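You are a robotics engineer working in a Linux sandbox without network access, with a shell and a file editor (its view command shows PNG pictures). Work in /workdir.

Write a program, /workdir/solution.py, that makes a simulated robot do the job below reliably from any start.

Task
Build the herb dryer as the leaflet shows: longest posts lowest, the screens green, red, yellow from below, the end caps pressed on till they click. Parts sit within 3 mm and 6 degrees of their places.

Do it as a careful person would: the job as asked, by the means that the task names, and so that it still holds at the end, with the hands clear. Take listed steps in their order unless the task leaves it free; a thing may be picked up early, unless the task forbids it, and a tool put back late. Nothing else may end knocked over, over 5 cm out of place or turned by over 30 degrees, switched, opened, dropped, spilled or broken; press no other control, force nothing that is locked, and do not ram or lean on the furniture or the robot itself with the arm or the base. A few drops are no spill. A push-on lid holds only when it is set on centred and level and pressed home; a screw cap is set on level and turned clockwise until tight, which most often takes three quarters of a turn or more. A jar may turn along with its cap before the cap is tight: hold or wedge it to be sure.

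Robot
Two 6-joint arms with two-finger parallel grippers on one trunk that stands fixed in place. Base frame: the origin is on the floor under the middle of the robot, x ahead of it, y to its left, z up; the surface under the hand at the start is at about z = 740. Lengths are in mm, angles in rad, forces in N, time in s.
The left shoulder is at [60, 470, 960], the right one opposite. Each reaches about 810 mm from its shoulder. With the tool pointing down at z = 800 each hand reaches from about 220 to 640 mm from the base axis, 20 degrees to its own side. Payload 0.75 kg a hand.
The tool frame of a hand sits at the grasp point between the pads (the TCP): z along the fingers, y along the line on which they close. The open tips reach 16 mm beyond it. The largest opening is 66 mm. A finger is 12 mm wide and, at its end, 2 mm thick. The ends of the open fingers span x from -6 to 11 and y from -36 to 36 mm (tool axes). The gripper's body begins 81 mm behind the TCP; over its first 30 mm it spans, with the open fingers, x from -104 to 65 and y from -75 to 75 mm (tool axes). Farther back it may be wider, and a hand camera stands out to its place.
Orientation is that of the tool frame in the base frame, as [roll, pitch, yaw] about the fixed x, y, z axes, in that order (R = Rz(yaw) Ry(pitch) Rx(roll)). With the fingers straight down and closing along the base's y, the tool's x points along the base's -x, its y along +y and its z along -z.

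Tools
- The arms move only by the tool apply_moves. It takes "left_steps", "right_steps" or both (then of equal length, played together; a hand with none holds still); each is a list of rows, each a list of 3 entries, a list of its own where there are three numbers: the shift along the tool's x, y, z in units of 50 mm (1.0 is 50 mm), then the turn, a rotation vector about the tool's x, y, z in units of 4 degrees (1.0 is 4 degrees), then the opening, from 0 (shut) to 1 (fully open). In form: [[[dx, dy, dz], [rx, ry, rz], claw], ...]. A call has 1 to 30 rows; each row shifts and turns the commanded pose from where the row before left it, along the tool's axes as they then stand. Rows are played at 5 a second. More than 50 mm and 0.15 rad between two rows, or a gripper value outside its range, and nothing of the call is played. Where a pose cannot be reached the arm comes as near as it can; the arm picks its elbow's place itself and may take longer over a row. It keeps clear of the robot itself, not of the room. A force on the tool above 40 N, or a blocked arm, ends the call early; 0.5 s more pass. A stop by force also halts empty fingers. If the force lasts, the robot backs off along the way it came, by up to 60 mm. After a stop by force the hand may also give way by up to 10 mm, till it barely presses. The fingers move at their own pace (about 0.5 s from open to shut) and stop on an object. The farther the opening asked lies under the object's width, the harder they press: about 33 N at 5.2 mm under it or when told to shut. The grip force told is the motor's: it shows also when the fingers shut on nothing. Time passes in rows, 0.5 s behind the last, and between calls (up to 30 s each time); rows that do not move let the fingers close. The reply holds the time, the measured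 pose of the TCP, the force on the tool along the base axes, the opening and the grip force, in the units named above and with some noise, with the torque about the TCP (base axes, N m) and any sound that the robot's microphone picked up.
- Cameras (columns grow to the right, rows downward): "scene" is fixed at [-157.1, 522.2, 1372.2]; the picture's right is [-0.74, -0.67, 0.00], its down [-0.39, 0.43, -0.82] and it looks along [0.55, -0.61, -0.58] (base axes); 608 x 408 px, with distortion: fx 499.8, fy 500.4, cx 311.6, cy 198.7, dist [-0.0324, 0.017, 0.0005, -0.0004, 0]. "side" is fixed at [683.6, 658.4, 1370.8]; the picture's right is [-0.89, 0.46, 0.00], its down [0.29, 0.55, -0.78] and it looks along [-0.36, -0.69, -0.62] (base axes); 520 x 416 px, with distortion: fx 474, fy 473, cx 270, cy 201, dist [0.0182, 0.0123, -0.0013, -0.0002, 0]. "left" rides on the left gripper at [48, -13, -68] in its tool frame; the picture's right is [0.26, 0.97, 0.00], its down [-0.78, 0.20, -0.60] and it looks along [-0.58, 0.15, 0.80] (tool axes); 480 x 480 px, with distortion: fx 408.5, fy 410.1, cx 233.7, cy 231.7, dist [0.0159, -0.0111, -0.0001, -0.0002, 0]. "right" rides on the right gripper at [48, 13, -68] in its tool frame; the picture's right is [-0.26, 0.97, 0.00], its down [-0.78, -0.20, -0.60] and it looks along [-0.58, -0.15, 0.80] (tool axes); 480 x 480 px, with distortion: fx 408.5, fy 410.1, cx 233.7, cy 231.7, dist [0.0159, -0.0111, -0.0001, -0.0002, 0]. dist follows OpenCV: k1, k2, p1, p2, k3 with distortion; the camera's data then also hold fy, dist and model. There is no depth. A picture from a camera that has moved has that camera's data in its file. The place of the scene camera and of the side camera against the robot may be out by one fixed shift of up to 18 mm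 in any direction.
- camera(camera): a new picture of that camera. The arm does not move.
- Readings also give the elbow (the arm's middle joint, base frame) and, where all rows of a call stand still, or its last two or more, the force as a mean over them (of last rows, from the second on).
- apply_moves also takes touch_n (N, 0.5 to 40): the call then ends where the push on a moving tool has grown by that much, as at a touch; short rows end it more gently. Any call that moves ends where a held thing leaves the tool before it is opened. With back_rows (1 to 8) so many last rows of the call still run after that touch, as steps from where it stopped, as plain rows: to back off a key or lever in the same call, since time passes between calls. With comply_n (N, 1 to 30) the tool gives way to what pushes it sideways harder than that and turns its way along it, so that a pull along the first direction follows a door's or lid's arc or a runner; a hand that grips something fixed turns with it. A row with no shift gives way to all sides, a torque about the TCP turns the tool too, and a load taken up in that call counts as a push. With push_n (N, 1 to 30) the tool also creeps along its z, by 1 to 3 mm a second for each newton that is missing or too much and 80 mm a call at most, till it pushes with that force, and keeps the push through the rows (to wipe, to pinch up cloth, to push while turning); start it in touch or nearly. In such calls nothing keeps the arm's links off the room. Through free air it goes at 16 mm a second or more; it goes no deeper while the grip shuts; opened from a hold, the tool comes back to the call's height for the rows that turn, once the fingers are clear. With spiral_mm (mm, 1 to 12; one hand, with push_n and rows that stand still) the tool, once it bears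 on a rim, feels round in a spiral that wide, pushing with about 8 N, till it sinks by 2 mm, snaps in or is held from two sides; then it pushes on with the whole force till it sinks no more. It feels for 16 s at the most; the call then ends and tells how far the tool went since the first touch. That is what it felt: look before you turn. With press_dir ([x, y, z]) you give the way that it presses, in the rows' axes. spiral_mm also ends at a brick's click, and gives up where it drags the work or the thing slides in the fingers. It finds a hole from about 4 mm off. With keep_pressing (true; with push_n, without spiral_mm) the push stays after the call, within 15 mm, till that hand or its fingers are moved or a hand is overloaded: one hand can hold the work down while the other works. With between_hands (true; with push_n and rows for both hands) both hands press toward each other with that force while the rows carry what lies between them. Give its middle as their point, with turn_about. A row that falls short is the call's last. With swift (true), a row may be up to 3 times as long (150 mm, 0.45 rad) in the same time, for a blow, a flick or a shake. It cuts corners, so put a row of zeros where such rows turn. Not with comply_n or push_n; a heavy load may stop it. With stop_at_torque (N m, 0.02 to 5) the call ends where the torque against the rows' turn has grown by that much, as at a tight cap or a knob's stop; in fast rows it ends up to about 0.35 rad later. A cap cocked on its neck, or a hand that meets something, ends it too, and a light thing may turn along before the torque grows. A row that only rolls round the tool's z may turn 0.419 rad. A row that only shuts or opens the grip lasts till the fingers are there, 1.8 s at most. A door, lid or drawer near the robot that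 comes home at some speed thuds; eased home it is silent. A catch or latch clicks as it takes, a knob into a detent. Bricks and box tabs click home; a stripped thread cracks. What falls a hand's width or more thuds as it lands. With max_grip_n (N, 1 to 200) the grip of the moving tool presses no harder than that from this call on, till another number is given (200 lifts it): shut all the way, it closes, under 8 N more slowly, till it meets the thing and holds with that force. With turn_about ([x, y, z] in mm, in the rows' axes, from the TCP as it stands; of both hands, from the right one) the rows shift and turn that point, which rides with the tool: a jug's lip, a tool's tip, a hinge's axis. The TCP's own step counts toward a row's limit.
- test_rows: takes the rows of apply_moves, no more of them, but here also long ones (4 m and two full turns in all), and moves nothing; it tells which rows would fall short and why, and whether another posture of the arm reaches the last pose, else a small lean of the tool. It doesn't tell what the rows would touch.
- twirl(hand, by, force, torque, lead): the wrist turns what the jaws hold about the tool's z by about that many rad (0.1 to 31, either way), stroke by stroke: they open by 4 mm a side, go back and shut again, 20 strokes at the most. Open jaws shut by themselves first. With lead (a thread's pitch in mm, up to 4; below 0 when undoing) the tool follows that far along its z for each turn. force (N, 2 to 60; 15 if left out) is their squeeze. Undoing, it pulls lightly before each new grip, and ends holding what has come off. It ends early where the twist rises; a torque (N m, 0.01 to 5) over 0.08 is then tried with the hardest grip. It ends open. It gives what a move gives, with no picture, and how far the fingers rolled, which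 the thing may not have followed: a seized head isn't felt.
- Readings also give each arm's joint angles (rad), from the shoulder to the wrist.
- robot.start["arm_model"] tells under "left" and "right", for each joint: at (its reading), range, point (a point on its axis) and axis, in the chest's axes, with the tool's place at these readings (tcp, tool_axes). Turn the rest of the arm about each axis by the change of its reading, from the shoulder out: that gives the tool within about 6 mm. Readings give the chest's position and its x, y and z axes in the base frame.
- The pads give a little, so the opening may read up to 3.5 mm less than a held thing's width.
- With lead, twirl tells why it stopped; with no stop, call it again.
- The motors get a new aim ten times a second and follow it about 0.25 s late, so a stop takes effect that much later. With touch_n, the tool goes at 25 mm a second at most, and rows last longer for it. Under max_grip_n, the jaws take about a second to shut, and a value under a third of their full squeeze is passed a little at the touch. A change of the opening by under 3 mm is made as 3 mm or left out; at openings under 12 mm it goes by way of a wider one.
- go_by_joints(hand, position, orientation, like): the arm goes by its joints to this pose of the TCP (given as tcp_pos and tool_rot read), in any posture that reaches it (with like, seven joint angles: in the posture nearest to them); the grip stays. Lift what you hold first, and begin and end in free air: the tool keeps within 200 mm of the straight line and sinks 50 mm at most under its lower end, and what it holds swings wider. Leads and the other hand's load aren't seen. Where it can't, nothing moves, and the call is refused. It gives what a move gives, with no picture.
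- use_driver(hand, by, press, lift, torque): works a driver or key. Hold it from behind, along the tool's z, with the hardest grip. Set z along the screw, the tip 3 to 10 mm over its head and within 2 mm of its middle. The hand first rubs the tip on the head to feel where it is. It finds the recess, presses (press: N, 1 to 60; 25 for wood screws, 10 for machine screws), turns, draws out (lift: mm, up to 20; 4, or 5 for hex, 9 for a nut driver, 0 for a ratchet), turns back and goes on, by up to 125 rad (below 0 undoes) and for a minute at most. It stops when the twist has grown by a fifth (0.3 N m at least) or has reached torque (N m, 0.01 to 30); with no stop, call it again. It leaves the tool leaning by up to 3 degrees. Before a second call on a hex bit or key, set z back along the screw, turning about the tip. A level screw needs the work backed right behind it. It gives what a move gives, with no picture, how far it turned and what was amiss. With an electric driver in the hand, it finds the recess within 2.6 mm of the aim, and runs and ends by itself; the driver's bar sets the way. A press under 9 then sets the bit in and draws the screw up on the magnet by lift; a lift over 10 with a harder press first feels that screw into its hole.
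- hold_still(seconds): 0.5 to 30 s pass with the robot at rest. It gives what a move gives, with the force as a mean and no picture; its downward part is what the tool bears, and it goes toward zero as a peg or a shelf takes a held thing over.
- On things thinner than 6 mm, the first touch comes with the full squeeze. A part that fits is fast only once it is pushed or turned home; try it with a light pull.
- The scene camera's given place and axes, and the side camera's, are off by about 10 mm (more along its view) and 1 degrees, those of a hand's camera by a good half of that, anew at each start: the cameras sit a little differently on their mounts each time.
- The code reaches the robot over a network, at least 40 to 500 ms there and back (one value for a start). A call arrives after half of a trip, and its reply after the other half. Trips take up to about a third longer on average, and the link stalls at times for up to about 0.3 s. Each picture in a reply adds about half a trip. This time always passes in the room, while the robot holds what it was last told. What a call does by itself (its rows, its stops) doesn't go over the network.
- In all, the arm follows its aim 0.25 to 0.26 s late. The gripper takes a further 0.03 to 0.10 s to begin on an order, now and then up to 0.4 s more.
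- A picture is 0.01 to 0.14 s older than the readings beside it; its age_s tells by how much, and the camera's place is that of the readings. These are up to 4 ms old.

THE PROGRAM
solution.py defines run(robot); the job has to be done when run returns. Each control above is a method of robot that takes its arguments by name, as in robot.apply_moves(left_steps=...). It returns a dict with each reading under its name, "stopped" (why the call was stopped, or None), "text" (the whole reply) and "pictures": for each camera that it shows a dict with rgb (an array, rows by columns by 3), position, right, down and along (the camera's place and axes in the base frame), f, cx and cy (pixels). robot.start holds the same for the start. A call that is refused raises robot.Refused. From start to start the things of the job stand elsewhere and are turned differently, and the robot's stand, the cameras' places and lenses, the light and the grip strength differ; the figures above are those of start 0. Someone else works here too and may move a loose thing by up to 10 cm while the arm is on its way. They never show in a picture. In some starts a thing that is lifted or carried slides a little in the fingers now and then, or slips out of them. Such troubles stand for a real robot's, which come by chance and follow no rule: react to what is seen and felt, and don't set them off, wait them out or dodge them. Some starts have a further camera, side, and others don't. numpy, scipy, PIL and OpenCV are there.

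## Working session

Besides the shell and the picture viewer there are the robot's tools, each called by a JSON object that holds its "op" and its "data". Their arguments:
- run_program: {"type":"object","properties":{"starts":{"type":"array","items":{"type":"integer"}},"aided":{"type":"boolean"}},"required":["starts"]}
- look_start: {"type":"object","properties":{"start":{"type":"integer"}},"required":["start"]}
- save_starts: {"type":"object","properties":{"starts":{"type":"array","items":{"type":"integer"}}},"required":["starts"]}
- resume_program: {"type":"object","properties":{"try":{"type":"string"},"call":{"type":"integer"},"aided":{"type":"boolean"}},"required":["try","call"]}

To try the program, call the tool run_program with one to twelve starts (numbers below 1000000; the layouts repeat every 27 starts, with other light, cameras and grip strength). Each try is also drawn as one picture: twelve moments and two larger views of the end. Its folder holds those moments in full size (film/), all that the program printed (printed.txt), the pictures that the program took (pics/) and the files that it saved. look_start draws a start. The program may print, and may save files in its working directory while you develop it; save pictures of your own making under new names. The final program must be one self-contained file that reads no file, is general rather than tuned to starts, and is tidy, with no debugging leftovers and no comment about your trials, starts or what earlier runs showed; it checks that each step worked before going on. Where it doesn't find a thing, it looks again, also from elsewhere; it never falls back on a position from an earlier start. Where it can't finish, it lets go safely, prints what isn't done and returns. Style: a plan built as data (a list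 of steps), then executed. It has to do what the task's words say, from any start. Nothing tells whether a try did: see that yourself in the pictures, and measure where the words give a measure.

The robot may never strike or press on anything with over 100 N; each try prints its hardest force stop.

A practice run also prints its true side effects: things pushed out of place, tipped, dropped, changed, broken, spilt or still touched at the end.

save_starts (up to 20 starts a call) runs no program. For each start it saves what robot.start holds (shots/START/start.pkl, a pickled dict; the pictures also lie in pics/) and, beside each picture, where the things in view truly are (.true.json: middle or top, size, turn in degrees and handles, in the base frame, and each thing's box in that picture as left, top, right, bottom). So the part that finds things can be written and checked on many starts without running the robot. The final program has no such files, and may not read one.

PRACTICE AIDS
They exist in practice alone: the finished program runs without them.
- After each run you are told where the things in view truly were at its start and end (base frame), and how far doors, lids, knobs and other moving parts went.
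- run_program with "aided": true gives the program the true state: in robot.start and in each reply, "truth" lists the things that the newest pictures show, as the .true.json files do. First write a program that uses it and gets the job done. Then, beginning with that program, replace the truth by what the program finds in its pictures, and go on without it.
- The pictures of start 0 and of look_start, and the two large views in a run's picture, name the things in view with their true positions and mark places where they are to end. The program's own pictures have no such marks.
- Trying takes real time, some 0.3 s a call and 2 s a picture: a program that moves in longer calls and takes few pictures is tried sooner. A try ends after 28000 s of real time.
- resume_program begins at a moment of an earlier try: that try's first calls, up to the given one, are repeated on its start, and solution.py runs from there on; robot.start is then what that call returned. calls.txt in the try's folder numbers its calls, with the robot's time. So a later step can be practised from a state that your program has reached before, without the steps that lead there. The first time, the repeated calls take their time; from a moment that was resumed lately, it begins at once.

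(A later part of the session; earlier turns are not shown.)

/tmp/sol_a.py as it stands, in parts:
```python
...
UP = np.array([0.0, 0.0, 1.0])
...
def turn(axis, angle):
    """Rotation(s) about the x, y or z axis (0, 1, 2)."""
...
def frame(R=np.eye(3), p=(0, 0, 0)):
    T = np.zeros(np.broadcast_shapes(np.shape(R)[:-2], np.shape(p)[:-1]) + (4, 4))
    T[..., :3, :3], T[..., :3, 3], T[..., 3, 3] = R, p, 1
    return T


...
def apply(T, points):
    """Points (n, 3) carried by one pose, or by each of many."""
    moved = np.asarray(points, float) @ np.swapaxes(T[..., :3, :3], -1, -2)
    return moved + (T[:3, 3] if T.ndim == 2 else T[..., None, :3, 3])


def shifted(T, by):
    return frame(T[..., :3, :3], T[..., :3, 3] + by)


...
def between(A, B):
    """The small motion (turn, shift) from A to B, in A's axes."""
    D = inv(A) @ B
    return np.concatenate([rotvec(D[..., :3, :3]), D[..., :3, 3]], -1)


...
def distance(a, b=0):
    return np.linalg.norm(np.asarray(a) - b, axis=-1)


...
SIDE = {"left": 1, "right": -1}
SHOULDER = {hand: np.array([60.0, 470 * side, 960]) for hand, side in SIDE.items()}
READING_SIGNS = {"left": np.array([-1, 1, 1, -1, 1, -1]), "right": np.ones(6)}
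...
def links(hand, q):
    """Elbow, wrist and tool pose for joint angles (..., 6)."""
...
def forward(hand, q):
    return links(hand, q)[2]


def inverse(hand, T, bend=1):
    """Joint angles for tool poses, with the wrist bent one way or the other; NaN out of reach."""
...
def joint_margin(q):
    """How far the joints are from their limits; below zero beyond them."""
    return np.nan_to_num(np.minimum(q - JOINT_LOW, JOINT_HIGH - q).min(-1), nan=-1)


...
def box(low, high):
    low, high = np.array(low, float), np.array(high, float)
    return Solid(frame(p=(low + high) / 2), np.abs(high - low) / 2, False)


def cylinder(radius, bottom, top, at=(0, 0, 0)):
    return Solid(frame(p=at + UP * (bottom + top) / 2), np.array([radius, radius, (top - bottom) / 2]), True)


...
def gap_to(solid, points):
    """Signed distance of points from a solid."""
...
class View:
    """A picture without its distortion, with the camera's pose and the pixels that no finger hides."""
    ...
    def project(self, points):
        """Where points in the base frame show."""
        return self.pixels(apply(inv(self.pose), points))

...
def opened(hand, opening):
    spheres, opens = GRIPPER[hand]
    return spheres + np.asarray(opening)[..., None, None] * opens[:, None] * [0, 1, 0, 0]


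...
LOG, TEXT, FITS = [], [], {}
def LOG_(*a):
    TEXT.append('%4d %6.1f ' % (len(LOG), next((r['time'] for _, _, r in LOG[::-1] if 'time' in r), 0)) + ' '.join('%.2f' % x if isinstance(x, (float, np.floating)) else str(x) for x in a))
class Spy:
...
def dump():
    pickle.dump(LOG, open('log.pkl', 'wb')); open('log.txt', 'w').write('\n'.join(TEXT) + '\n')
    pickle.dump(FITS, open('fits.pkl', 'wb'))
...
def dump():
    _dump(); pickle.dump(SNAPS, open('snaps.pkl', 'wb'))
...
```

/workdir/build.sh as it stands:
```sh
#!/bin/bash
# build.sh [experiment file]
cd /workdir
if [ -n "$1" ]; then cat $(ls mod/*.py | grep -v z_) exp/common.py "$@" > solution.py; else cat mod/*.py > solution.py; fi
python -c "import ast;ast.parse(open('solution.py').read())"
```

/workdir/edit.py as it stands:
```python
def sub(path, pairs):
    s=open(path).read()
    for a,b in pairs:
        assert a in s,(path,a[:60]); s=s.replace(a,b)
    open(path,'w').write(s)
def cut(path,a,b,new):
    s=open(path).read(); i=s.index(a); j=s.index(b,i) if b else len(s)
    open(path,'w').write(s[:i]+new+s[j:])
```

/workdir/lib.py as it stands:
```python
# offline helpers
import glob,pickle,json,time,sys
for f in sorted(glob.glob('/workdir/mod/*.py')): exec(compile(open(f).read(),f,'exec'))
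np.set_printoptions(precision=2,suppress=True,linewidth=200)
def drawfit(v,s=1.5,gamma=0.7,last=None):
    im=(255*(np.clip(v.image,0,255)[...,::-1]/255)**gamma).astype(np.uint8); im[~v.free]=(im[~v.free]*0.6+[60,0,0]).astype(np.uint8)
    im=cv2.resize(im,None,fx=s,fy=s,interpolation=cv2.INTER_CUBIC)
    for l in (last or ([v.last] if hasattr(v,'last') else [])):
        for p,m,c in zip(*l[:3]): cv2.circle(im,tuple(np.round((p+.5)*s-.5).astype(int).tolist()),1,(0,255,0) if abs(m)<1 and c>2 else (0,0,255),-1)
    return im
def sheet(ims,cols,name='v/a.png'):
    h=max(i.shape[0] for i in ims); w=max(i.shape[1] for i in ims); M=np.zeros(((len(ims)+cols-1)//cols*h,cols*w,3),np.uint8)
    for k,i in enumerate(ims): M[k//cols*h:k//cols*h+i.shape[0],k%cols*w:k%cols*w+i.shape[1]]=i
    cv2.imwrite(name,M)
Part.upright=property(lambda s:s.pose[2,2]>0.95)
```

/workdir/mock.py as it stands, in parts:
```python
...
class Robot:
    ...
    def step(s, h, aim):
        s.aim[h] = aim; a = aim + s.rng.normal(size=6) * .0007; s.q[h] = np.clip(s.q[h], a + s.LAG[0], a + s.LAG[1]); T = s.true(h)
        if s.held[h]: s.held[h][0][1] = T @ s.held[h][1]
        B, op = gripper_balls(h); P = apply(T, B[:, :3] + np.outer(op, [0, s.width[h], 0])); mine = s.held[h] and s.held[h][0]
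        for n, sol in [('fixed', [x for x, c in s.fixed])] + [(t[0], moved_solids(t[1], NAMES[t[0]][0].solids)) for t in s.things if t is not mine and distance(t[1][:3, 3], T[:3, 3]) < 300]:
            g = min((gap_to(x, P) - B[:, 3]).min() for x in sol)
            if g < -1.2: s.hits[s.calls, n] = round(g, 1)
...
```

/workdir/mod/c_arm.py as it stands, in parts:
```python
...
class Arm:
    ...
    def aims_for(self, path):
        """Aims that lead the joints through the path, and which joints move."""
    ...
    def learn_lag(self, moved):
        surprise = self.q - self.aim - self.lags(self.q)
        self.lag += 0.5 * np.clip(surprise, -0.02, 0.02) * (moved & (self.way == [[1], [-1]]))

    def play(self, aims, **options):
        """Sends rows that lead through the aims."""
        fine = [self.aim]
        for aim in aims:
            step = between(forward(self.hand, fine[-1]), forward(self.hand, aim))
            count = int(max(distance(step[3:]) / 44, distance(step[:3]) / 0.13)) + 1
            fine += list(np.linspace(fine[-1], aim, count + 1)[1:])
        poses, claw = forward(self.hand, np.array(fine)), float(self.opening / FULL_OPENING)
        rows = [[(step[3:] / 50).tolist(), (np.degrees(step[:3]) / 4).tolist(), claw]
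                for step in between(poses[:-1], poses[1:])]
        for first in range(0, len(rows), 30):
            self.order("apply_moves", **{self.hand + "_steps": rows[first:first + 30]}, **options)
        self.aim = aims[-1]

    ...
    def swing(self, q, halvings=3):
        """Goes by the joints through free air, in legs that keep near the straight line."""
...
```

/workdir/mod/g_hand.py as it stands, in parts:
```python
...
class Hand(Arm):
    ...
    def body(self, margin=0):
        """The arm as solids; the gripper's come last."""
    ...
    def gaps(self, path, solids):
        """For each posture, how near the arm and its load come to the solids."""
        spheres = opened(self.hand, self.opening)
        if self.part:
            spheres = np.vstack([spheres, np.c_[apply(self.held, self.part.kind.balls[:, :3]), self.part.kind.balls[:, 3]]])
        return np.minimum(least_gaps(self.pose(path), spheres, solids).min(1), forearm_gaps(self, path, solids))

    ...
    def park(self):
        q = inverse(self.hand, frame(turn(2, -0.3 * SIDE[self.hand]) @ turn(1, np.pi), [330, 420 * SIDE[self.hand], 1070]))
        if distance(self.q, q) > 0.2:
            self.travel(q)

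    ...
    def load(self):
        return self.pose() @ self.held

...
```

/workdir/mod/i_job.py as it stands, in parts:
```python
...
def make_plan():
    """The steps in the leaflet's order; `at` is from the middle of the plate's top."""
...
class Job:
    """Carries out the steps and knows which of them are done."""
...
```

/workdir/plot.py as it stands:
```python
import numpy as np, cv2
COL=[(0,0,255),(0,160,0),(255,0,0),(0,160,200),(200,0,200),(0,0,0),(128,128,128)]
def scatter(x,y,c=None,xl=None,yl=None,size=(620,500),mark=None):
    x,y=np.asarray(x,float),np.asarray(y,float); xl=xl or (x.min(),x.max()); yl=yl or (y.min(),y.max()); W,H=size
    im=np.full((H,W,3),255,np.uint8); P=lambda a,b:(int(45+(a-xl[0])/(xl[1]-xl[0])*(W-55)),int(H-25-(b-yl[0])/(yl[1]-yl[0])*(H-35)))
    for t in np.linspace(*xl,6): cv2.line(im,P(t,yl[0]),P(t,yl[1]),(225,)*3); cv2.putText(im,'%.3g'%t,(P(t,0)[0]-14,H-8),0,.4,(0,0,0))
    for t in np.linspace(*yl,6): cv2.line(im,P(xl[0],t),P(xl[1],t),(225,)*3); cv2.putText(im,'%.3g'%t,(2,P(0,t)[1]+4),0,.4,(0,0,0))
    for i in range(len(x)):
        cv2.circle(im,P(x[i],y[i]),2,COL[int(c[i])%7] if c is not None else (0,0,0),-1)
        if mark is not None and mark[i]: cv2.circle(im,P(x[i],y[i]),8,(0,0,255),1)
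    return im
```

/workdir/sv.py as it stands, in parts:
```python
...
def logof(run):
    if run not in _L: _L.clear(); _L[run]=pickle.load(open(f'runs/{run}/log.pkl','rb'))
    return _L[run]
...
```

View /workdir/start0/pics/000_side.png

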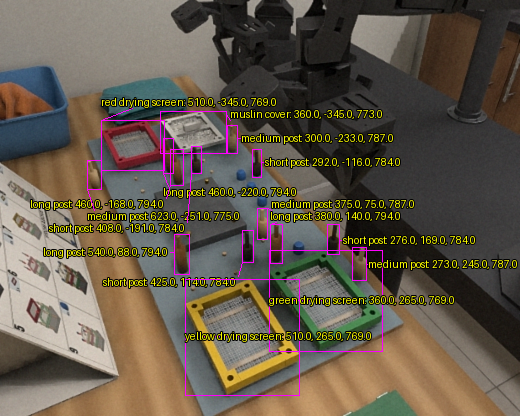

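```bash
cd /workdir; cat > t35.py <<'E'
from sv import *
L=logof('016_start38')
for i in (663,664,665,666,667,792,793,1059,936,996,1284,1344,1460,1519,119,229,1119,1399):
    n,k,r=L[i-1]; h=k.get('hand') or ('left' if 'left_steps' in k else 'right')
    if 'time' not in r: continue
    q=np.delete(r[h+'_joint angles'],2)*READING_SIGNS[h]; e,w,T=links(h,q)
    print(i,n[:5],h,q,'E',e.round(),'W',w.round(),'T',T[:3,3].round(),'x',T[:3,0],[l[-75:] for l in r['text'].split('\n') if 'body' in l or 'leant' in l])
E
python t35.py | cut -c1-300; awk '$1>=640 && $1<=668' runs/016_start38/log.txt | cut -c1-220
```

```text
663 apply left [-1.37  0.87  1.46  1.02  1.08 -2.16] E [ 114.  208. 1108.] W [158.  -6. 902.] T [306.  20. 770.] x [-0.65 -0.1  -0.75] []
664 apply left [-1.37  0.87  1.46  1.02  1.08 -2.16] E [ 114.  208. 1108.] W [158.  -6. 902.] T [306.  20. 770.] x [-0.65 -0.1  -0.75] ["(row 1: the arm would meet the robot's body; short by 5.0 mm and 0.017 rad)"]
665 apply left [-1.37  0.87  1.45  1.02  1.08 -2.16] E [ 114.  207. 1107.] W [158.  -6. 901.] T [306.  19. 770.] x [-0.65 -0.1  -0.75] []
666 apply left [-1.37  0.87  1.45  1.03  1.07 -2.17] E [ 114.  207. 1107.] W [158.  -6. 901.] T [306.  17. 770.] x [-0.65 -0.11 -0.75] ['the left wrist leant on something, up to 6 N']
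667 apply left [-1.37  0.76  1.46  0.98  1.12 -2.09] E [ 110.  225. 1137.] W [158.  -8. 955.] T [307.  14. 823.] x [-0.65 -0.12 -0.75] ['the left wrist leant on something, up to 6 N']
792 apply left [-1.14  0.43  2.03  0.84  0.54  1.46] E [ 135.  308. 1209.] W [214. 136. 976.] T [307. 117. 800.] x [ 0.87 -0.14  0.47] ["(row 3: the arm would meet the robot's body; short by 7.0 mm and 0.017 rad)"]
793 apply left [-1.14  0.43  2.03  0.87  0.53  1.45] E [ 134.  308. 1209.] W [214. 135. 976.] T [308. 115. 802.] x [ 0.86 -0.15  0.48] ["6 (row 6: the arm would meet the robot's body; short by 3.0 mm and 0.0 rad)"]
1059 apply left [-1.4   0.79  1.6  -1.4  -0.66  0.87] E [ 105.  219. 1130.] W [140.  18. 910.] T [280. -82. 809.] x [-0.43  0.27 -0.86] ["2 (row 2: the arm would meet the robot's body; short by 6.0 mm and 0.0 rad)"]
936 apply right [ 1.41  0.88  1.38 -0.86  1.59  2.44] E [ 103. -205. 1106.] W [140.  24. 915.] T [276. -84. 818.] x [-0.36  0.34 -0.87] ["2 (row 2: the arm would meet the robot's body; short by 4.0 mm and 0.0 rad)"]
996 apply right [ 1.41  0.88  1.39 -0.87  1.6   2.43] E [ 102. -204. 1104.] W [138.  23. 911.] T [276. -87. 817.] x [-0.36  0.3  -0.88] ["2 (row 2: the arm would meet the robot's body; short by 7.0 mm and 0.0 rad)"]
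1284 apply right [ 1.42  0.87  1.41 -0.88  1.59  2.43] E [ 102. -205. 1107.] W [137.  19. 911.] T [275. -90. 816.] x [-0.37  0.3  -0.88] ["2 (row 2: the arm would meet the robot's body; short by 6.0 mm and 0.0 rad)"]
1344 apply right [ 1.42  0.88  1.4  -0.88  1.59  2.43] E [ 102. -205. 1106.] W [137.  22. 913.] T [276. -86. 818.] x [-0.36  0.31 -0.88] ["2 (row 2: the arm would meet the robot's body; short by 6.0 mm and 0.0 rad)"]
1460 apply right [ 1.42  0.87  1.4  -0.87  1.59  2.44] E [  99. -205. 1108.] W [133.  22. 914.] T [272. -85. 818.] x [-0.37  0.31 -0.88] ["2 (row 2: the arm would meet the robot's body; short by 6.0 mm and 0.0 rad)"]
1519 apply right [ 1.41  0.87  1.42 -0.87  1.58  2.44] E [ 102. -206. 1109.] W [138.  17. 912.] T [276. -92. 817.] x [-0.36  0.3  -0.88] ["2 (row 2: the arm would meet the robot's body; short by 6.0 mm and 0.0 rad)"]
119 go_by right [ 0.36 -0.71  2.62  0.01  1.24 -0.66] E [ -81. -523. 1226.] W [ 184. -423. 1128.] T [ 184. -422.  928.] x [-0.52 -0.85 -0.  ] []
229 go_by left [-1.12 -0.87  2.81  0.14  1.04 -0.36] E [ -23.  642. 1199.] W [  99.  390. 1091.] T [135. 371. 896.] x [-0.67  0.72 -0.19] []
1119 go_by right [ 1.28  0.65  1.48 -0.58  1.36 -0.61] E [ 126. -251. 1163.] W [ 200.   -8. 1004.] T [287. -87. 843.] x [ 0.38 -0.73  0.57] []
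1399 go_by right [ 1.3   0.66  1.46 -0.62  1.35 -0.46] E [ 121. -247. 1160.] W [ 188.   -1. 1004.] T [285. -75. 846.] x [ 0.28 -0.79  0.54] []
 643 1265.7   end 0.85 83.80 [ 0.6  0.6 -0.   0.1  0.3  0.5]
 643 1265.7 relay 52.16
 643 1265.7 == medium post left cost 52.16 [644.2 105.7 748. ] up [1. 0. 0.] to [284.1  10.4 761.6] [1.  0.2 0. ] tilt 125 [-12.2   0.   10.7] 38.00 [-0.7  1.1  0.8  0.5  0.8 -1. ] [-1.3  0.8  1.4  0.7  1.  -2. ]
 649 1278.9 pick 0.72 110.32 [0.6 1.1 1.1]
 651 1283.0 at [-1.  -0.5 -0.3]
 654 1288.8 width 19.20
 656 1290.4 load 3 0.63 62.75 [-1.4 12.6 -2.3] [ 2.1 -0.4 -4.8]
 661 1299.1 load 3 0.58 58.80 [-1.3  3.4 -1.2] [ 3.   0.2 -2.5]
 664 1305.0   set [ 0.1 -0.2 -0.1 -0.  -2.3  4.2] [-1.4  7.6  5.8]
 665 1306.2   set [ 0.  -0.2 -0.1  0.1 -2.4  4.2] [-1.3  8.3  5.8]
 667 1309.9 == medium post left cost 13.98 [318.4  15.3 761.6] up [1.  0.2 0. ] to [ 407.  -160.9  846. ] [0. 0. 1.] tilt 70 [-10.6   0.   31.1] 38.00 [-0.9  0.9  1.1 -0.4  1.3  2.1] [-1.2  1.   1.   1.5  0.7  1.3]
```

```bash
cd /workdir; ls shots/11/pics shots/17/pics shots/2/pics 2>/dev/null; python - <<'E'
import cv2,numpy as np,glob
ims=[cv2.resize(cv2.imread(f),(608,408)) for f in ['shots/11/pics/000_scene.png','shots/17/pics/000_scene.png','shots/2/pics/000_scene.png','shots/17/pics/000_side.png'] if glob.glob(f)]
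ims=[(255*(i/255)**0.6).astype(np.uint8) for i in ims]
while len(ims)<4: ims.append(ims[0]*0)
cv2.imwrite('v/a.png',np.vstack([np.hstack(ims[:2]),np.hstack(ims[2:])]))
E
```

```text
shots/11/pics:
000_left.json
000_left.png
000_left.true.json
000_right.json
000_right.png
000_right.true.json
000_scene.json
000_scene.png
000_scene.true.json
000_side.json
000_side.png
000_side.true.json

shots/17/pics:
000_left.json
000_left.png
000_left.true.json
000_right.json
000_right.png
000_right.true.json
000_scene.json
000_scene.png
000_scene.true.json
000_side.json
000_side.png
000_side.true.json

shots/2/pics:
000_left.json
000_left.png
000_left.true.json
000_right.json
000_right.png
000_right.true.json
000_scene.json
000_scene.png
000_scene.true.json
000_side.json
000_side.png
000_side.true.json
```

View /workdir/v/a.png

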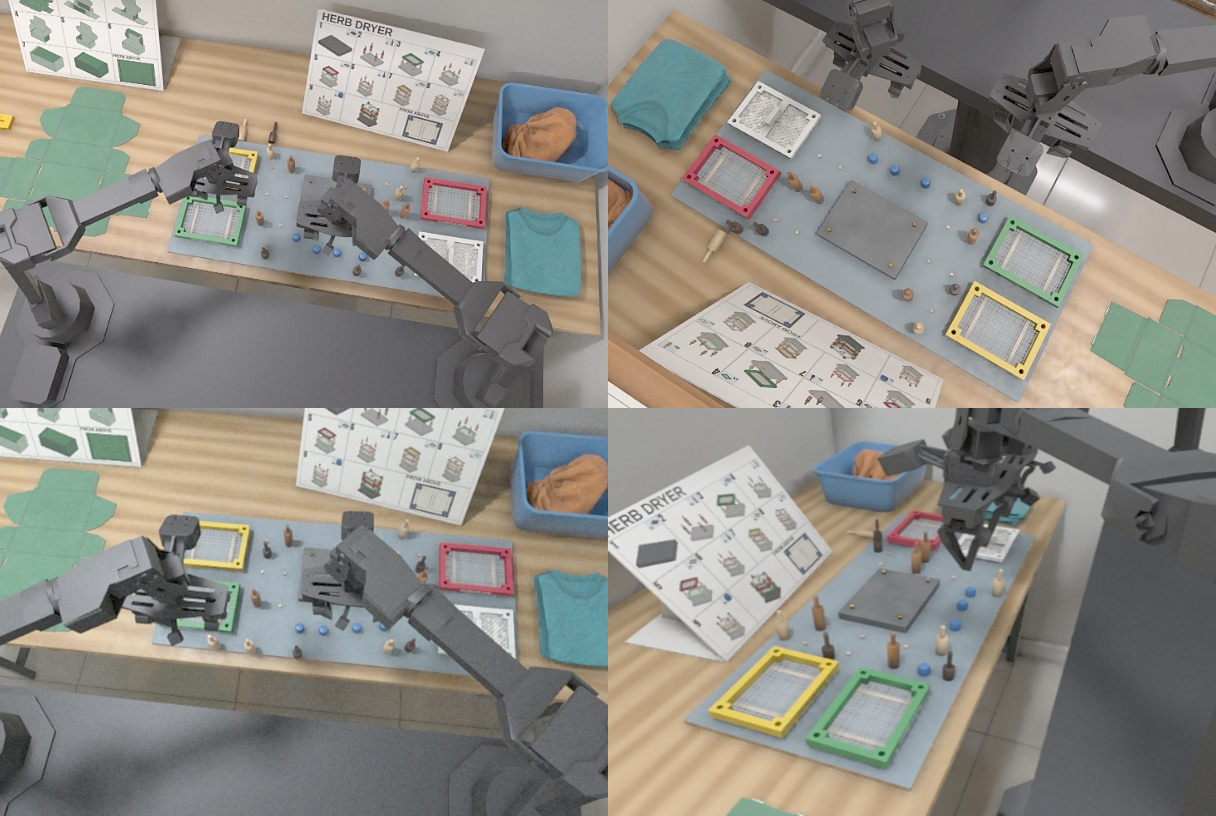

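```bash
cd /workdir; cat > t36.py <<'E'
from sv import *
ims=[]
for s,c in ((11,'scene'),(17,'scene'),(2,'scene'),(17,'side')):
    S=pickle.load(open(f'shots/{s}/start.pkl','rb')); v=View(S['pictures'][c]); im=drawfit(v,1.0,0.55)
    for x,col in ((150,(255,0,0)),(180,(0,255,0)),(210,(0,0,255))):
        for p in v.project(np.array([(x,y,833) for y in range(-620,621,20)],float)): cv2.circle(im,tuple(np.round(p).astype(int).tolist()),1,col,-1)
    for sy in (470,-470):
      for a in np.linspace(0,6.28,40):
        for r,z,col in ((100,833,(0,255,255)),(70,905,(255,0,255))):
            p=v.project(np.array([(60+r*np.cos(a),sy+r*np.sin(a),z)]))[0]; cv2.circle(im,tuple(np.round(p).astype(int).tolist()),1,col,-1)
    ims.append(im)
sheet(ims,2)
L=logof('016_start38')
for i in (664,792,793,1059,936,996,1284,1344,1460,1519,119,229,1119,1399):
    n,k,r=L[i-1]; h=k.get('hand') or ('left' if 'left_steps' in k else 'right')
    q=np.delete(r[h+'_joint angles'],2)*READING_SIGNS[h]; T=forward(h,q)
    sp=opened(h,r[h+'_grip_width']); c=apply(T,sp[:,:3])
    print(i,[(x,round((gap_to(box((-300,-700,700),(x,700,833)),c)-sp[:,3]).min())) for x in (160,170,180,190,200)], 'base',round((gap_to(cylinder(70,833,1000,SHOULDER[h]*[1,1,0]),c)-sp[:,3]).min()))
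E
python t36.py
```

```text
664 [(160, 8), (170, 3), (180, -6), (190, -13), (200, -18)] base 349
792 [(160, 4), (170, 0), (180, 0), (190, 0), (200, 0)] base 247
793 [(160, 4), (170, 0), (180, -1), (190, -1), (200, -1)] base 247
1059 [(160, 5), (170, -5), (180, -15), (190, -25), (200, -35)] base 346
936 [(160, 8), (170, 3), (180, 2), (190, -6), (200, -16)] base 315
996 [(160, 7), (170, 2), (180, 2), (190, -8), (200, -18)] base 312
1284 [(160, 6), (170, 2), (180, 1), (190, -9), (200, -19)] base 309
1344 [(160, 7), (170, 3), (180, 2), (190, -8), (200, -18)] base 312
1460 [(160, 5), (170, 3), (180, -3), (190, -13), (200, -23)] base 311
1519 [(160, 7), (170, 2), (180, 2), (190, -8), (200, -18)] base 307
119 [(160, 79), (170, 79), (180, 79), (190, 79), (200, 79)] base 2
229 [(160, 43), (170, 43), (180, 43), (190, 43), (200, 43)] base -23
1119 [(160, 36), (170, 30), (180, 26), (190, 24), (200, 24)] base 316
1399 [(160, 39), (170, 33), (180, 29), (190, 26), (200, 22)] base 327
```

View /workdir/v/a.png

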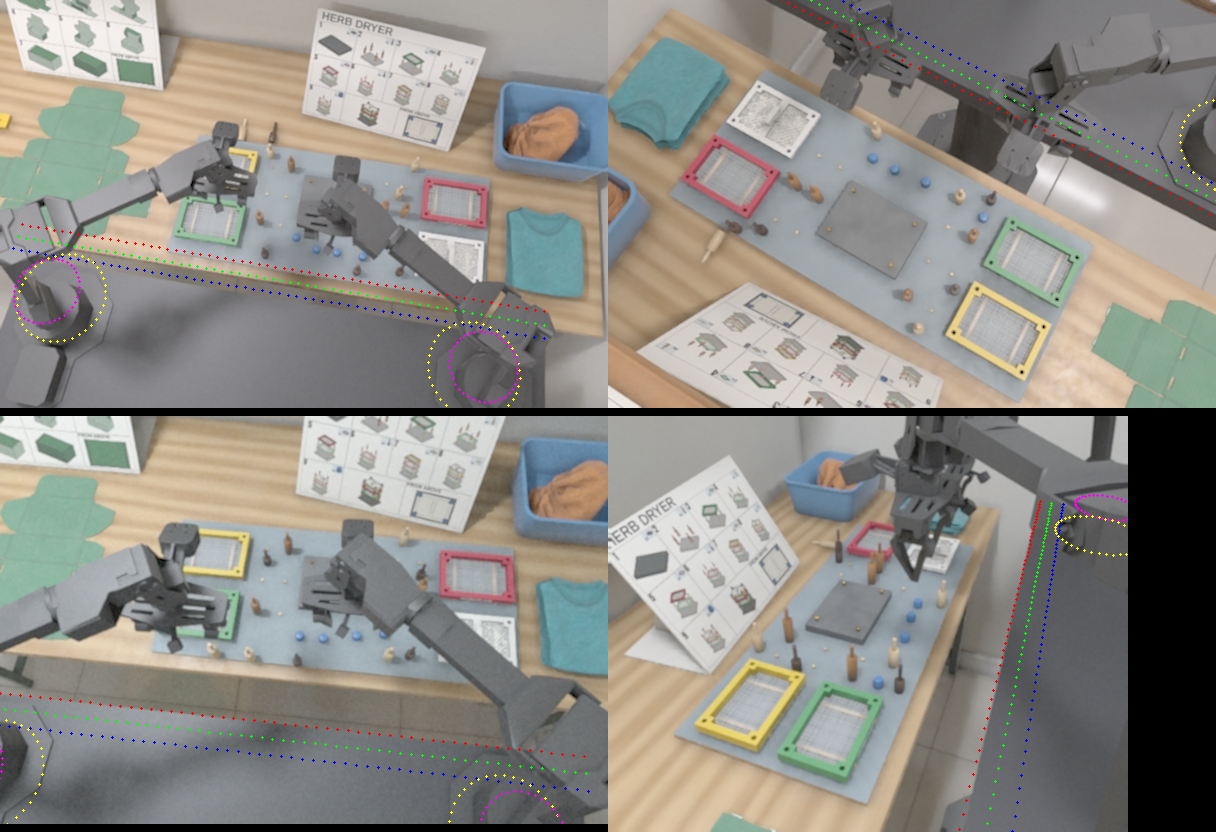

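```bash
cd /workdir; mkdir -p old_mod_ctx5; cp mod/* old_mod_ctx5/
python - <<'E'
from edit import *
sub('mod/c_arm.py',[("""            step = between(forward(self.hand, fine[-1]), forward(self.hand, aim))
            count = int(max(distance(step[3:]) / 44, distance(step[:3]) / 0.13)) + 1
            fine += list(np.linspace(fine[-1], aim, count + 1)[1:])
""","""            poses = forward(self.hand, np.linspace(fine[-1], aim, 11))
            speeds = 10 * distance(between(poses[:-1], poses[1:]).reshape(-1, 2, 3)) / [0.14, 46]
            count = int(max(speeds.max(), np.abs(aim - fine[-1]).max() / 0.2)) + 1
            fine += list(np.linspace(fine[-1], aim, count + 1)[1:])
""")])
E
cat > exp/rows.py <<'E'
import time
def run(robot):
    robot = Spy(robot); job = Job(robot, make_plan()); rng = np.random.default_rng(int(robot.start['left_tcp_pos'][0]))
    np.set_printoptions(precision=2, suppress=True, linewidth=200)
    try:
        for hand in job.hands:
            hand.other.park(); s = SIDE[hand.hand]; solids = [box((-300, -900, 0), (1500, 900, 900)), box((560, -900, 0), (1500, 900, 980))] + hand.other.body()
            n = 0
            while n < 22:
                q = np.array([-s * rng.uniform(0.1, 0.9), rng.uniform(-0.3, 0.6), rng.uniform(0.8, 2.2), rng.uniform(-1.5, 1.5), -np.sign(hand.q[4]) * rng.uniform(0.05, 1.2), rng.uniform(-2.8, 2.8)])
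                if hand.gaps(np.linspace(hand.q, q, 40), solids).min() < 24: continue
                q0, t0 = hand.q, LOG[-1][2]['time'] if LOG else 0; n += 1
                aims, moved = hand.aims_for([q]); hand.play(aims)
                LOG_(hand.hand, q0[3:], q[3:], 'err', 1000 * (hand.q - q), LOG[-1][2]['time'] - t0, [l[-120:] for l in LOG[-1][2]['text'].split('\n') if 'short' in l or 'slow' in l])
                if np.abs(hand.q - q).max() > 0.1: hand.swing(q); LOG_('  fixed', 1000 * (hand.q - q))
                else: hand.learn_lag(moved)
            hand.swing(hand.q); hand.park()
            LOG_('deck')
            for k in range(40):
                while True:
                    T = frame(turn(2, rng.uniform(-3, 3)) @ turn(1, np.pi - rng.uniform(0, 1.1)) @ turn(2, rng.uniform(-3, 3)), (rng.uniform(240, 330), s * rng.uniform(-100, 300), rng.uniform(760, 830)))
                    q = inverse(hand.hand, T, 1); sp = opened(hand.hand, 66.0)
                    g = (gap_to(box((-300, -700, 700), (175, 700, 833)), apply(T, sp[:, :3])) - sp[:, 3]).min()
                    if joint_margin(q) > 0.1 and q[4] > 0.3 and abs(q[3]) < 1.3 and -12 < g < 25: break
                up = inverse(hand.hand, shifted(T, 120 * UP), 1)
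                if joint_margin(up) < 0.05: up = q - [0, 0.3, 0, 0, 0, 0]
                poses = forward(hand.hand, np.vstack([np.linspace(hand.aim, up, 8), np.linspace(up, q, 5)[1:]]))
                rows = [[(st[3:] / 50).tolist(), (np.degrees(st[:3]) / 4).tolist(), 1.0] for st in between(poses[:-1], poses[1:])]
                r = robot.test_rows(**{hand.hand + '_steps': rows})
                LOG_('test', g, q, r['text'][:260].replace('\n', ' | '))
    except Exception as e:
        LOG_(traceback.format_exc()); print('EXC', repr(e)[:200])
    finally:
        dump()
E
./build.sh exp/rows.py
```

```text
(no output)
```

{"op": "run_program", "data": {"starts": [0,1], "aided": true}}

```text
start 0: the program ran to its end; ended at 146 s after 71 calls; force stops 0; side effects: none; picture: runs/017_start0/film.png
truly, at the start (base frame, mm): long post middle [540.0, 88.0, 794.0], turned -90.0 degrees; long post middle [460.0, -220.0, 794.0], turned -90.0 degrees; long post middle [380.0, 140.0, 794.0], turned -90.0 degrees; long post middle [460.0, -168.0, 794.0], turned -90.0 degrees; green drying screen middle [360.0, 265.0, 769.0], turned -90.0 degrees; medium post middle [623.0, -251.0, 775.0], turned 136.0 degrees; medium post middle [273.0, 245.0, 787.0], turned 19.0 degrees; medium post middle [300.0, -233.0, 787.0], turned 107.0 degrees; medium post middle [375.0, 75.0, 787.0], turned 112.0 degrees; red drying screen middle [510.0, -345.0, 769.0], turned -90.0 degrees; short post middle [408.0, -191.0, 784.0], turned -51.0 degrees; short post middle [276.0, 169.0, 784.0], turned -69.0 degrees; short post middle [292.0, -116.0, 784.0], turned 159.0 degrees; short post middle [425.0, 114.0, 784.0], turned 81.0 degrees; yellow drying screen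 middle [510.0, 265.0, 769.0], turned -90.0 degrees; muslin cover middle [360.0, -345.0, 773.0], turned -90.0 degrees
truly, at the end (base frame, mm): long post middle [540.0, 88.0, 794.0], turned -90.0 degrees; long post middle [460.0, -220.0, 794.0], turned -90.0 degrees; long post middle [380.0, 140.0, 794.0], turned -90.0 degrees; long post middle [460.0, -168.0, 794.0], turned -90.0 degrees; green drying screen middle [360.0, 265.0, 769.0], turned -90.0 degrees; medium post middle [623.0, -251.0, 775.0], turned 136.0 degrees; medium post middle [273.0, 245.0, 787.0], turned 19.0 degrees; medium post middle [300.0, -233.0, 787.0], turned 107.0 degrees; medium post middle [375.0, 75.0, 787.0], turned 112.0 degrees; red drying screen middle [510.0, -345.0, 769.0], turned -90.0 degrees; short post middle [408.0, -191.0, 784.0], turned -51.0 degrees; short post middle [276.0, 169.0, 784.0], turned -69.0 degrees; short post middle [292.0, -116.0, 784.0], turned 159.0 degrees; short post middle [425.0, 114.0, 784.0], turned 81.0 degrees; yellow drying screen middle [510.0, 265.0, 769.0], turned -90.0 degrees; muslin cover middle [360.0, -345.0, 773.0], turned -90.0 degrees
EXC KeyError('time')

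start 1: the program ran to its end; ended at 121 s after 69 calls; force stops 0; side effects: none; picture: runs/017_start1/film.png
truly, at the start (base frame, mm): long post middle [590.0, 88.0, 794.0], turned -90.0 degrees; long post middle [510.0, -220.0, 794.0], turned -90.0 degrees; long post middle [430.0, 140.0, 794.0], turned -90.0 degrees; long post middle [510.0, -168.0, 794.0], turned -90.0 degrees; green drying screen middle [410.0, 265.0, 769.0], turned -90.0 degrees; medium post middle [396.0, -186.0, 787.0], turned 167.0 degrees; medium post middle [643.0, 98.0, 787.0], turned -158.0 degrees; medium post middle [339.0, -162.0, 787.0], turned 137.0 degrees; medium post middle [651.0, 154.0, 787.0], turned -164.0 degrees; red drying screen middle [560.0, -345.0, 769.0], turned -90.0 degrees; short post middle [630.0, -223.0, 784.0], turned -65.0 degrees; short post middle [486.0, 97.0, 784.0], turned -176.0 degrees; short post middle [572.0, -230.0, 784.0], turned -125.0 degrees; short post middle [304.0, 80.0, 772.0], turned 155.0 degrees; yellow drying screen middle [560.0, 265.0, 769.0], turned -90.0 degrees; muslin cover middle [410.0, -345.0, 773.0], turned -90.0 degrees
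truly, at the end (base frame, mm): long post middle [590.0, 88.0, 794.0], turned -90.0 degrees; long post middle [510.0, -220.0, 794.0], turned -90.0 degrees; long post middle [430.0, 140.0, 794.0], turned -90.0 degrees; long post middle [510.0, -168.0, 794.0], turned -90.0 degrees; green drying screen middle [410.0, 265.0, 769.0], turned -90.0 degrees; medium post middle [396.0, -186.0, 787.0], turned 167.0 degrees; medium post middle [643.0, 98.0, 787.0], turned -158.0 degrees; medium post middle [339.0, -162.0, 787.0], turned 137.0 degrees; medium post middle [651.0, 154.0, 787.0], turned -164.0 degrees; red drying screen middle [560.0, -345.0, 769.0], turned -90.0 degrees; short post middle [630.0, -223.0, 784.0], turned -65.0 degrees; short post middle [486.0, 97.0, 784.0], turned -176.0 degrees; short post middle [572.0, -230.0, 784.0], turned -125.0 degrees; short post middle [304.0, 80.0, 772.0], turned 155.0 degrees; yellow drying screen middle [560.0, 265.0, 769.0], turned -90.0 degrees; muslin cover middle [410.0, -345.0, 773.0], turned -90.0 degrees
EXC KeyError('time')
```

```bash
cd /workdir; for s in 0 1; do grep -v "^ *[0-9]* *[0-9.]* test" runs/017_start$s/log.txt | cut -c12-200 | head -36; done; grep " test " runs/017_start0/log.txt | cut -c17-330 | sort -k2 -g | head -40
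```

```text
 left [-0.    1.64 -0.41] [ 0.02 -0.58  2.59] err [ -1.43 -18.19  -7.46  -0.98   8.84   2.09] 6.10 []
 left [ 0.02 -0.58  2.59] [-0.58  0.18 -2.6 ] err [ -5.49  -5.81  -3.16  56.26   0.03 -50.9 ] 10.20 []
 left [-0.52  0.18 -2.65] [-1.22 -0.69  0.03] err [  1.86  -2.32  -4.94 -24.01   3.29   0.94] 4.50 []
 left [-1.24 -0.69  0.03] [ 0.83  1.07 -2.77] err [  2.04 -20.94  -3.    -9.05  -3.08  11.6 ] 4.80 []
 left [ 0.82  1.07 -2.76] [-0.96 -0.11 -1.34] err [  3.12 -12.01  10.95  11.34  -4.1    0.19] 4.30 []
 left [-0.94 -0.11 -1.34] [0.78 0.7  2.69] err [-1.93 -9.53  2.56 -4.29 -0.37 -1.33] 9.50 []
 left [0.78 0.7  2.69] [-0.41 -0.08  0.89] err [ -4.09  -0.61   1.01 -47.01  -6.28  41.97] 5.10 []
 left [-0.45 -0.09  0.93] [-0.88  0.57 -2.47] err [ 4.86  4.24 -9.1   4.65  9.02 -9.64] 6.50 []
 left [-0.88  0.58 -2.48] [-1.33 -0.91  0.61] err [ 0.3  -0.26 -6.08 -9.46 -4.66 -0.21] 5.70 []
 left [-1.34 -0.92  0.61] [ 0.35  0.82 -2.63] err [  1.22  -5.92   4.9   11.46 -10.75  -5.98] 5.00 []
 left [ 0.36  0.81 -2.64] [ 0.55 -0.75  0.72] err [-13.88  -8.    -0.08  20.21   3.58  -5.38] 6.70 []
 left [ 0.57 -0.75  0.72] [-0.8   0.28 -2.65] err [ -9.45  -0.18  -1.97  43.16  -4.21 -21.55] 8.70 []
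 left [-0.75  0.28 -2.67] [-0.32 -0.59  2.04] err [ 4.25  0.92  6.29 -5.43  5.22  5.04] 8.90 []
 left [-0.32 -0.59  2.04] [ 0.77  0.52 -2.18] err [ 2.21  1.77  3.92 -4.9   1.75 12.62] 6.10 []
 left [ 0.77  0.52 -2.17] [-0.54 -1.    1.61] err [ 8.18 -0.24 -3.5  -2.36  4.81  2.98] 5.50 []
 left [-0.54 -1.    1.62] [-0.07  0.45  2.44] err [ 2.24 -6.41 12.06 -6.69 -5.88  3.29] 2.80 []
 left [-0.08  0.44  2.45] [-1.4  -0.14  1.55] err [ -0.33   3.09  14.07  78.29 -13.38 -73.04] 4.10 []
 left [-1.33 -0.15  1.48] [-0.35  0.73 -0.38] err [-2.86 -2.04 -4.94 -0.48  5.6  17.41] 2.70 []
 left [-0.35  0.73 -0.37] [ 1.21 -1.14  2.61] err [ 6.36 -6.83  4.92 12.87  1.03 -7.57] 8.30 []
 left [ 1.22 -1.14  2.6 ] [-0.18  0.88  2.09] err [  0.63   1.83   3.94 -13.69  -1.74  15.6 ] 4.50 []
 left [-0.2   0.87  2.11] [ 0.36 -1.07 -2.49] err [ 1.03  1.63 -9.46 -0.44  2.23  1.13] 8.10 []
 left [ 0.36 -1.07 -2.49] [ 1.24  1.12 -0.65] err [-0.97 -3.74 -3.9  -9.78  2.75  1.77] 6.20 []
 deck
 Traceback (most recent call last):
ution.py", line 2106, in run
= hand.q, LOG[-1][2]['time'] if LOG else 0; n += 1
          ~~~~~~~~~~^^^^^^^^
time'

 left [-0.    1.72 -0.87] [ 0.15 -0.14  0.66] err [  0.32 -18.76  -0.3  -14.2    1.93   8.45] 4.30 []
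 left [ 0.13 -0.14  0.66] [ 0.81  0.78 -1.13] err [  1.59 -25.79  13.73   3.1  -13.82  -2.54] 3.50 []
 left [ 0.81  0.76 -1.13] [-1.06 -0.51  0.88] err [ 29.23  -2.96  -0.27 -21.82   9.96 -11.88] 3.90 []
 left [-1.08 -0.5   0.87] [-0.3   0.12  1.29] err [ -3.23  -4.4   -5.08 -38.7   11.03  37.72] 4.10 []
 left [-0.34  0.14  1.32] [-0.19 -0.43  2.41] err [  1.16  -3.45   2.47  26.42  -6.3  -28.87] 3.00 []
 left [-0.16 -0.44  2.38] [-0.97  0.14  1.47] err [ -6.03  -5.18  -3.8  -34.41   3.67  33.03] 3.80 []
 left [-1.01  0.15  1.5 ] [-0.32 -0.45  0.8 ] err [  4.57 -10.35  10.76  12.17  -7.82 -26.52] 3.10 []
 left [-0.31 -0.46  0.78] [-0.96  1.18  1.2 ] err [ 4.27 -4.91 -0.21  9.61 -4.13  5.1 ] 3.40 []
 left [-0.95  1.17  1.21] [-0.49 -1.07  2.75] err [  6.93  -6.83   1.47  -8.7    6.44 -16.31] 4.90 []
 left [-0.5  -1.07  2.73] [-0.55  0.4   2.35] err [-10.92  -0.44 -10.91  24.72  -3.66 -11.  ] 4.20 []
 left [-0.52  0.39  2.34] [-0.33 -0.39 -0.38] err [  1.5    8.23  -0.75  23.88  -4.21 -27.32] 5.50 []
 left [-0.31 -0.39 -0.41] [1.5  1.07 1.66] err [  320.28    -5.06  -411.03 -1207.16 -1076.08 -1613.01] 3.80 ["ched as far as the arm can: row 1 (row 1: the arm can't take that pose from thi
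   fixed [ -0.52  12.46   1.23 -13.62  -2.85   1.59]
 left [1.48 1.06 1.66] [-0.63 -0.2   0.04] err [ -9.54  22.99 -13.92 -29.58  -0.37  48.64] 8.50 []
 left [-0.66 -0.2   0.09] [-1.07  1.17 -1.73] err [-2.9   2.89  1.77 25.   -2.84  3.63] 5.60 []
 left [-1.04  1.17 -1.73] [ 1.31 -1.07  1.1 ] err [-3.06 11.08  2.05 -4.14  1.35  9.95] 9.70 []
 left [ 1.3  -1.07  1.11] [0.76 0.96 0.38] err [ 1.26  8.11  7.16 -1.66 -2.51 10.27] 4.20 []
 left [0.76 0.95 0.39] [ 0.31 -0.66  1.79] err [-2.17  2.2  -0.18 -0.89 11.4   4.53] 4.20 []
 left [ 0.31 -0.65  1.79] [-0.82  0.86  2.66] err [-0.85 -2.46 15.92 14.72 -3.56  2.52] 3.70 []
 left [-0.81  0.85  2.66] [-1.06 -0.26  0.54] err [ 0.03 -1.59  4.98 -5.7   1.2  -1.21] 4.90 []
 left [-1.07 -0.26  0.54] [-0.65  0.1   0.79] err [  1.72   6.36  -2.37 -37.64   5.45  36.9 ] 2.30 []
 left [-0.69  0.11  0.82] [ 0.86 -0.53  0.34] err [-1.88  4.9  -5.62  8.93 -7.91  2.02] 3.10 []
 left [ 0.87 -0.54  0.34] [0.94 0.67 1.91] err [ 3.44  0.08 -0.28 -6.28  0.3  -7.59] 3.80 []
 deck
 Traceback (most recent call last):
ution.py", line 2106, in run
= hand.q, LOG[-1][2]['time'] if LOG else 0; n += 1
          ~~~~~~~~~~^^^^^^^^
time'

 -0.18 [-1.32  0.87  1.14  0.27  0.88  2.6 ] left hand would fall short: row 11 (row 11: the arm would meet the robot's body; short by 16.0 mm and 0.0 rad; no clear posture reaches the last pose from here; it does with the tool turned by [-0.14, 0.192, -0.087] rad about the base axes)
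 -0.20 [-1.26  1.04  0.87  0.15  1.4   0.5 ] left hand would fall short: row 11 (row 11: the arm would meet the robot's body; short by 5.0 mm and 0.0 rad; no clear posture reaches the last pose from here; it does with the tool turned by [-0.14, 0.227, 0.035] rad about the base axes)
 -0.90 [-1.24  0.84  1.29  0.23  1.41 -1.03] every row is in reach
 -1.33 [-1.14  0.67  1.8   0.46  1.59  1.7 ] every row is in reach
 -11.26 [-1.39  0.62  1.86  0.98  1.31 -2.04] every row is in reach
 -11.88 [-1.38  1.02  0.96  0.56  1.28 -1.88] left hand would fall short: row 11 (row 11: the arm would meet the robot's body; short by 23.0 mm and 0.0 rad; no clear posture reaches the last pose from here; it does with the tool turned by [-0.209, 0.122, -0.087] rad about the base axes)
 -11.95 [-1.2   0.32  2.34  0.76  1.03  1.17] left hand would fall short: row 11 (row 11: the arm would meet the robot's body; short by 12.0 mm and 0.0 rad; no clear posture reaches the last pose from here; it does with the tool turned by [-0.209, 0.157, -0.017] rad about the base axes)
 -2.50 [-1.36  1.07  0.79  0.57  1.52  2.95] left hand would fall short: row 11 (row 11: the arm would meet the robot's body; short by 9.0 mm and 0.017 rad; no clear posture reaches the last pose from here; it does with the tool turned by [-0.209, 0.14, -0.07] rad about the base axes)
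 -3.00 [-1.17  0.57  1.82  0.05  0.44 -0.6 ] every row is in reach
 -3.17 [-1.07  0.32  2.4   1.06  0.52  2.04] left hand would fall short: row 11 (row 11: the arm would meet the robot's body; short by 15.0 mm and 0.017 rad; no clear posture reaches the last pose from here; it does with the tool turned by [-0.14, 0.209, -0.052] rad about the base axes)
 -4.70 [-1.3   0.68  1.77  0.9   0.93  0.04] left hand would fall short: row 10, 11 (row 10: the arm would meet the robot's body; short by 6.0 mm and 0.0 rad; no clear posture reaches the last pose from here; it does with the tool turned by [0.07, 0.227, 0.105] rad about the base axes)
 -6.27 [-0.98  0.15  2.52  0.59  0.36 -0.34] left hand would fall short: row 11 (row 11: the arm would meet the robot's body; short by 26.0 mm and 0.017 rad; no clear posture reaches the last pose from here; it does with the tool turned by [-0.087, 0.244, -0.035] rad about the base axes)
 0.67 [-1.32  0.59  2.12  1.2   1.15 -0.41] every row is in reach
 1.39 [-1.17  0.6   1.73  0.16  0.94 -1.13] every row is in reach
 1.76 [-1.1   0.35  2.21  0.49  0.9  -1.24] every row is in reach
 10.27 [-1.34  0.65  1.53  0.71  0.63  2.79] every row is in reach
 10.53 [-1.18  0.63  1.57  0.15  1.2  -2.42] every row is in reach
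 10.91 [-1.09  0.81  1.69  0.4   1.67 -0.11] every row is in reach
 12.96 [-0.87  0.31  2.25 -0.56  0.48  0.81] every row is in reach
 13.74 [-1.26  0.87  1.19  0.45  1.69 -0.26] every row is in reach
 14.82 [-1.32  0.55  1.77  0.75  1.17 -1.47] every row is in reach
 15.56 [-1.08  0.57  1.81  0.11  0.78  1.67] every row is in reach
 15.84 [-0.87  0.2   2.39  0.06  0.55 -1.48] every row is in reach
 15.89 [-1.2   0.58  2.12  1.02  1.04 -1.77] every row is in reach
 16.96 [-1.1   0.72  1.79  0.49  1.39 -2.53] every row is in reach
 18.80 [-1.1   0.61  1.7   0.02  0.83 -2.23] every row is in reach
 2.22 [-1.13  0.54  1.91  0.29  0.64 -0.24] left hand would fall short: row 11 (row 11: the arm would meet the robot's body; short by 4.0 mm and 0.0 rad; another posture of the arm reaches the last pose)
 22.00 [-1.26  0.53  1.9   0.72  1.3  -1.09] every row is in reach
 23.34 [-0.96  0.19  2.2  -0.13  0.63 -2.25] every row is in reach
 23.85 [-0.83  0.34  2.27  0.24  0.63  0.58] every row is in reach
 24.23 [-1.08  0.76  1.58 -1.06  0.53 -0.31] every row is in reach
 24.46 [-0.89  0.34  2.28 -0.31  0.44  2.37] every row is in reach
 24.82 [-1.21  0.7   1.68  0.66  1.15 -0.97] every row is in reach
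 3.78 [-1.33  0.5   1.92  0.89  1.06 -1.69] every row is in reach
 5.01 [-1.09  0.35  2.29  0.51  0.71  2.07] left hand would fall short: row 11 (row 11: the arm would meet the robot's body; short by 4.0 mm and 0.0 rad; no clear posture reaches the last pose from here; it does with the tool turned by [-0.227, 0.122, -0.017] rad about the base axes)
 6.18 [-1.19  0.85  1.26 -0.14  0.84 -2.1 ] every row is in reach
 6.20 [-1.14  0.17  2.37  0.61  0.98 -0.15] every row is in reach
 9.15 [-0.88  0.33  2.28 -0.16  0.48 -1.89] every row is in reach
 9.46 [-1.01  0.46  2.02 -0.19  0.65 -2.03] every row is in reach
 9.66 [-1.31  0.83  1.56  0.84  1.39  2.77] every row is in reach
```

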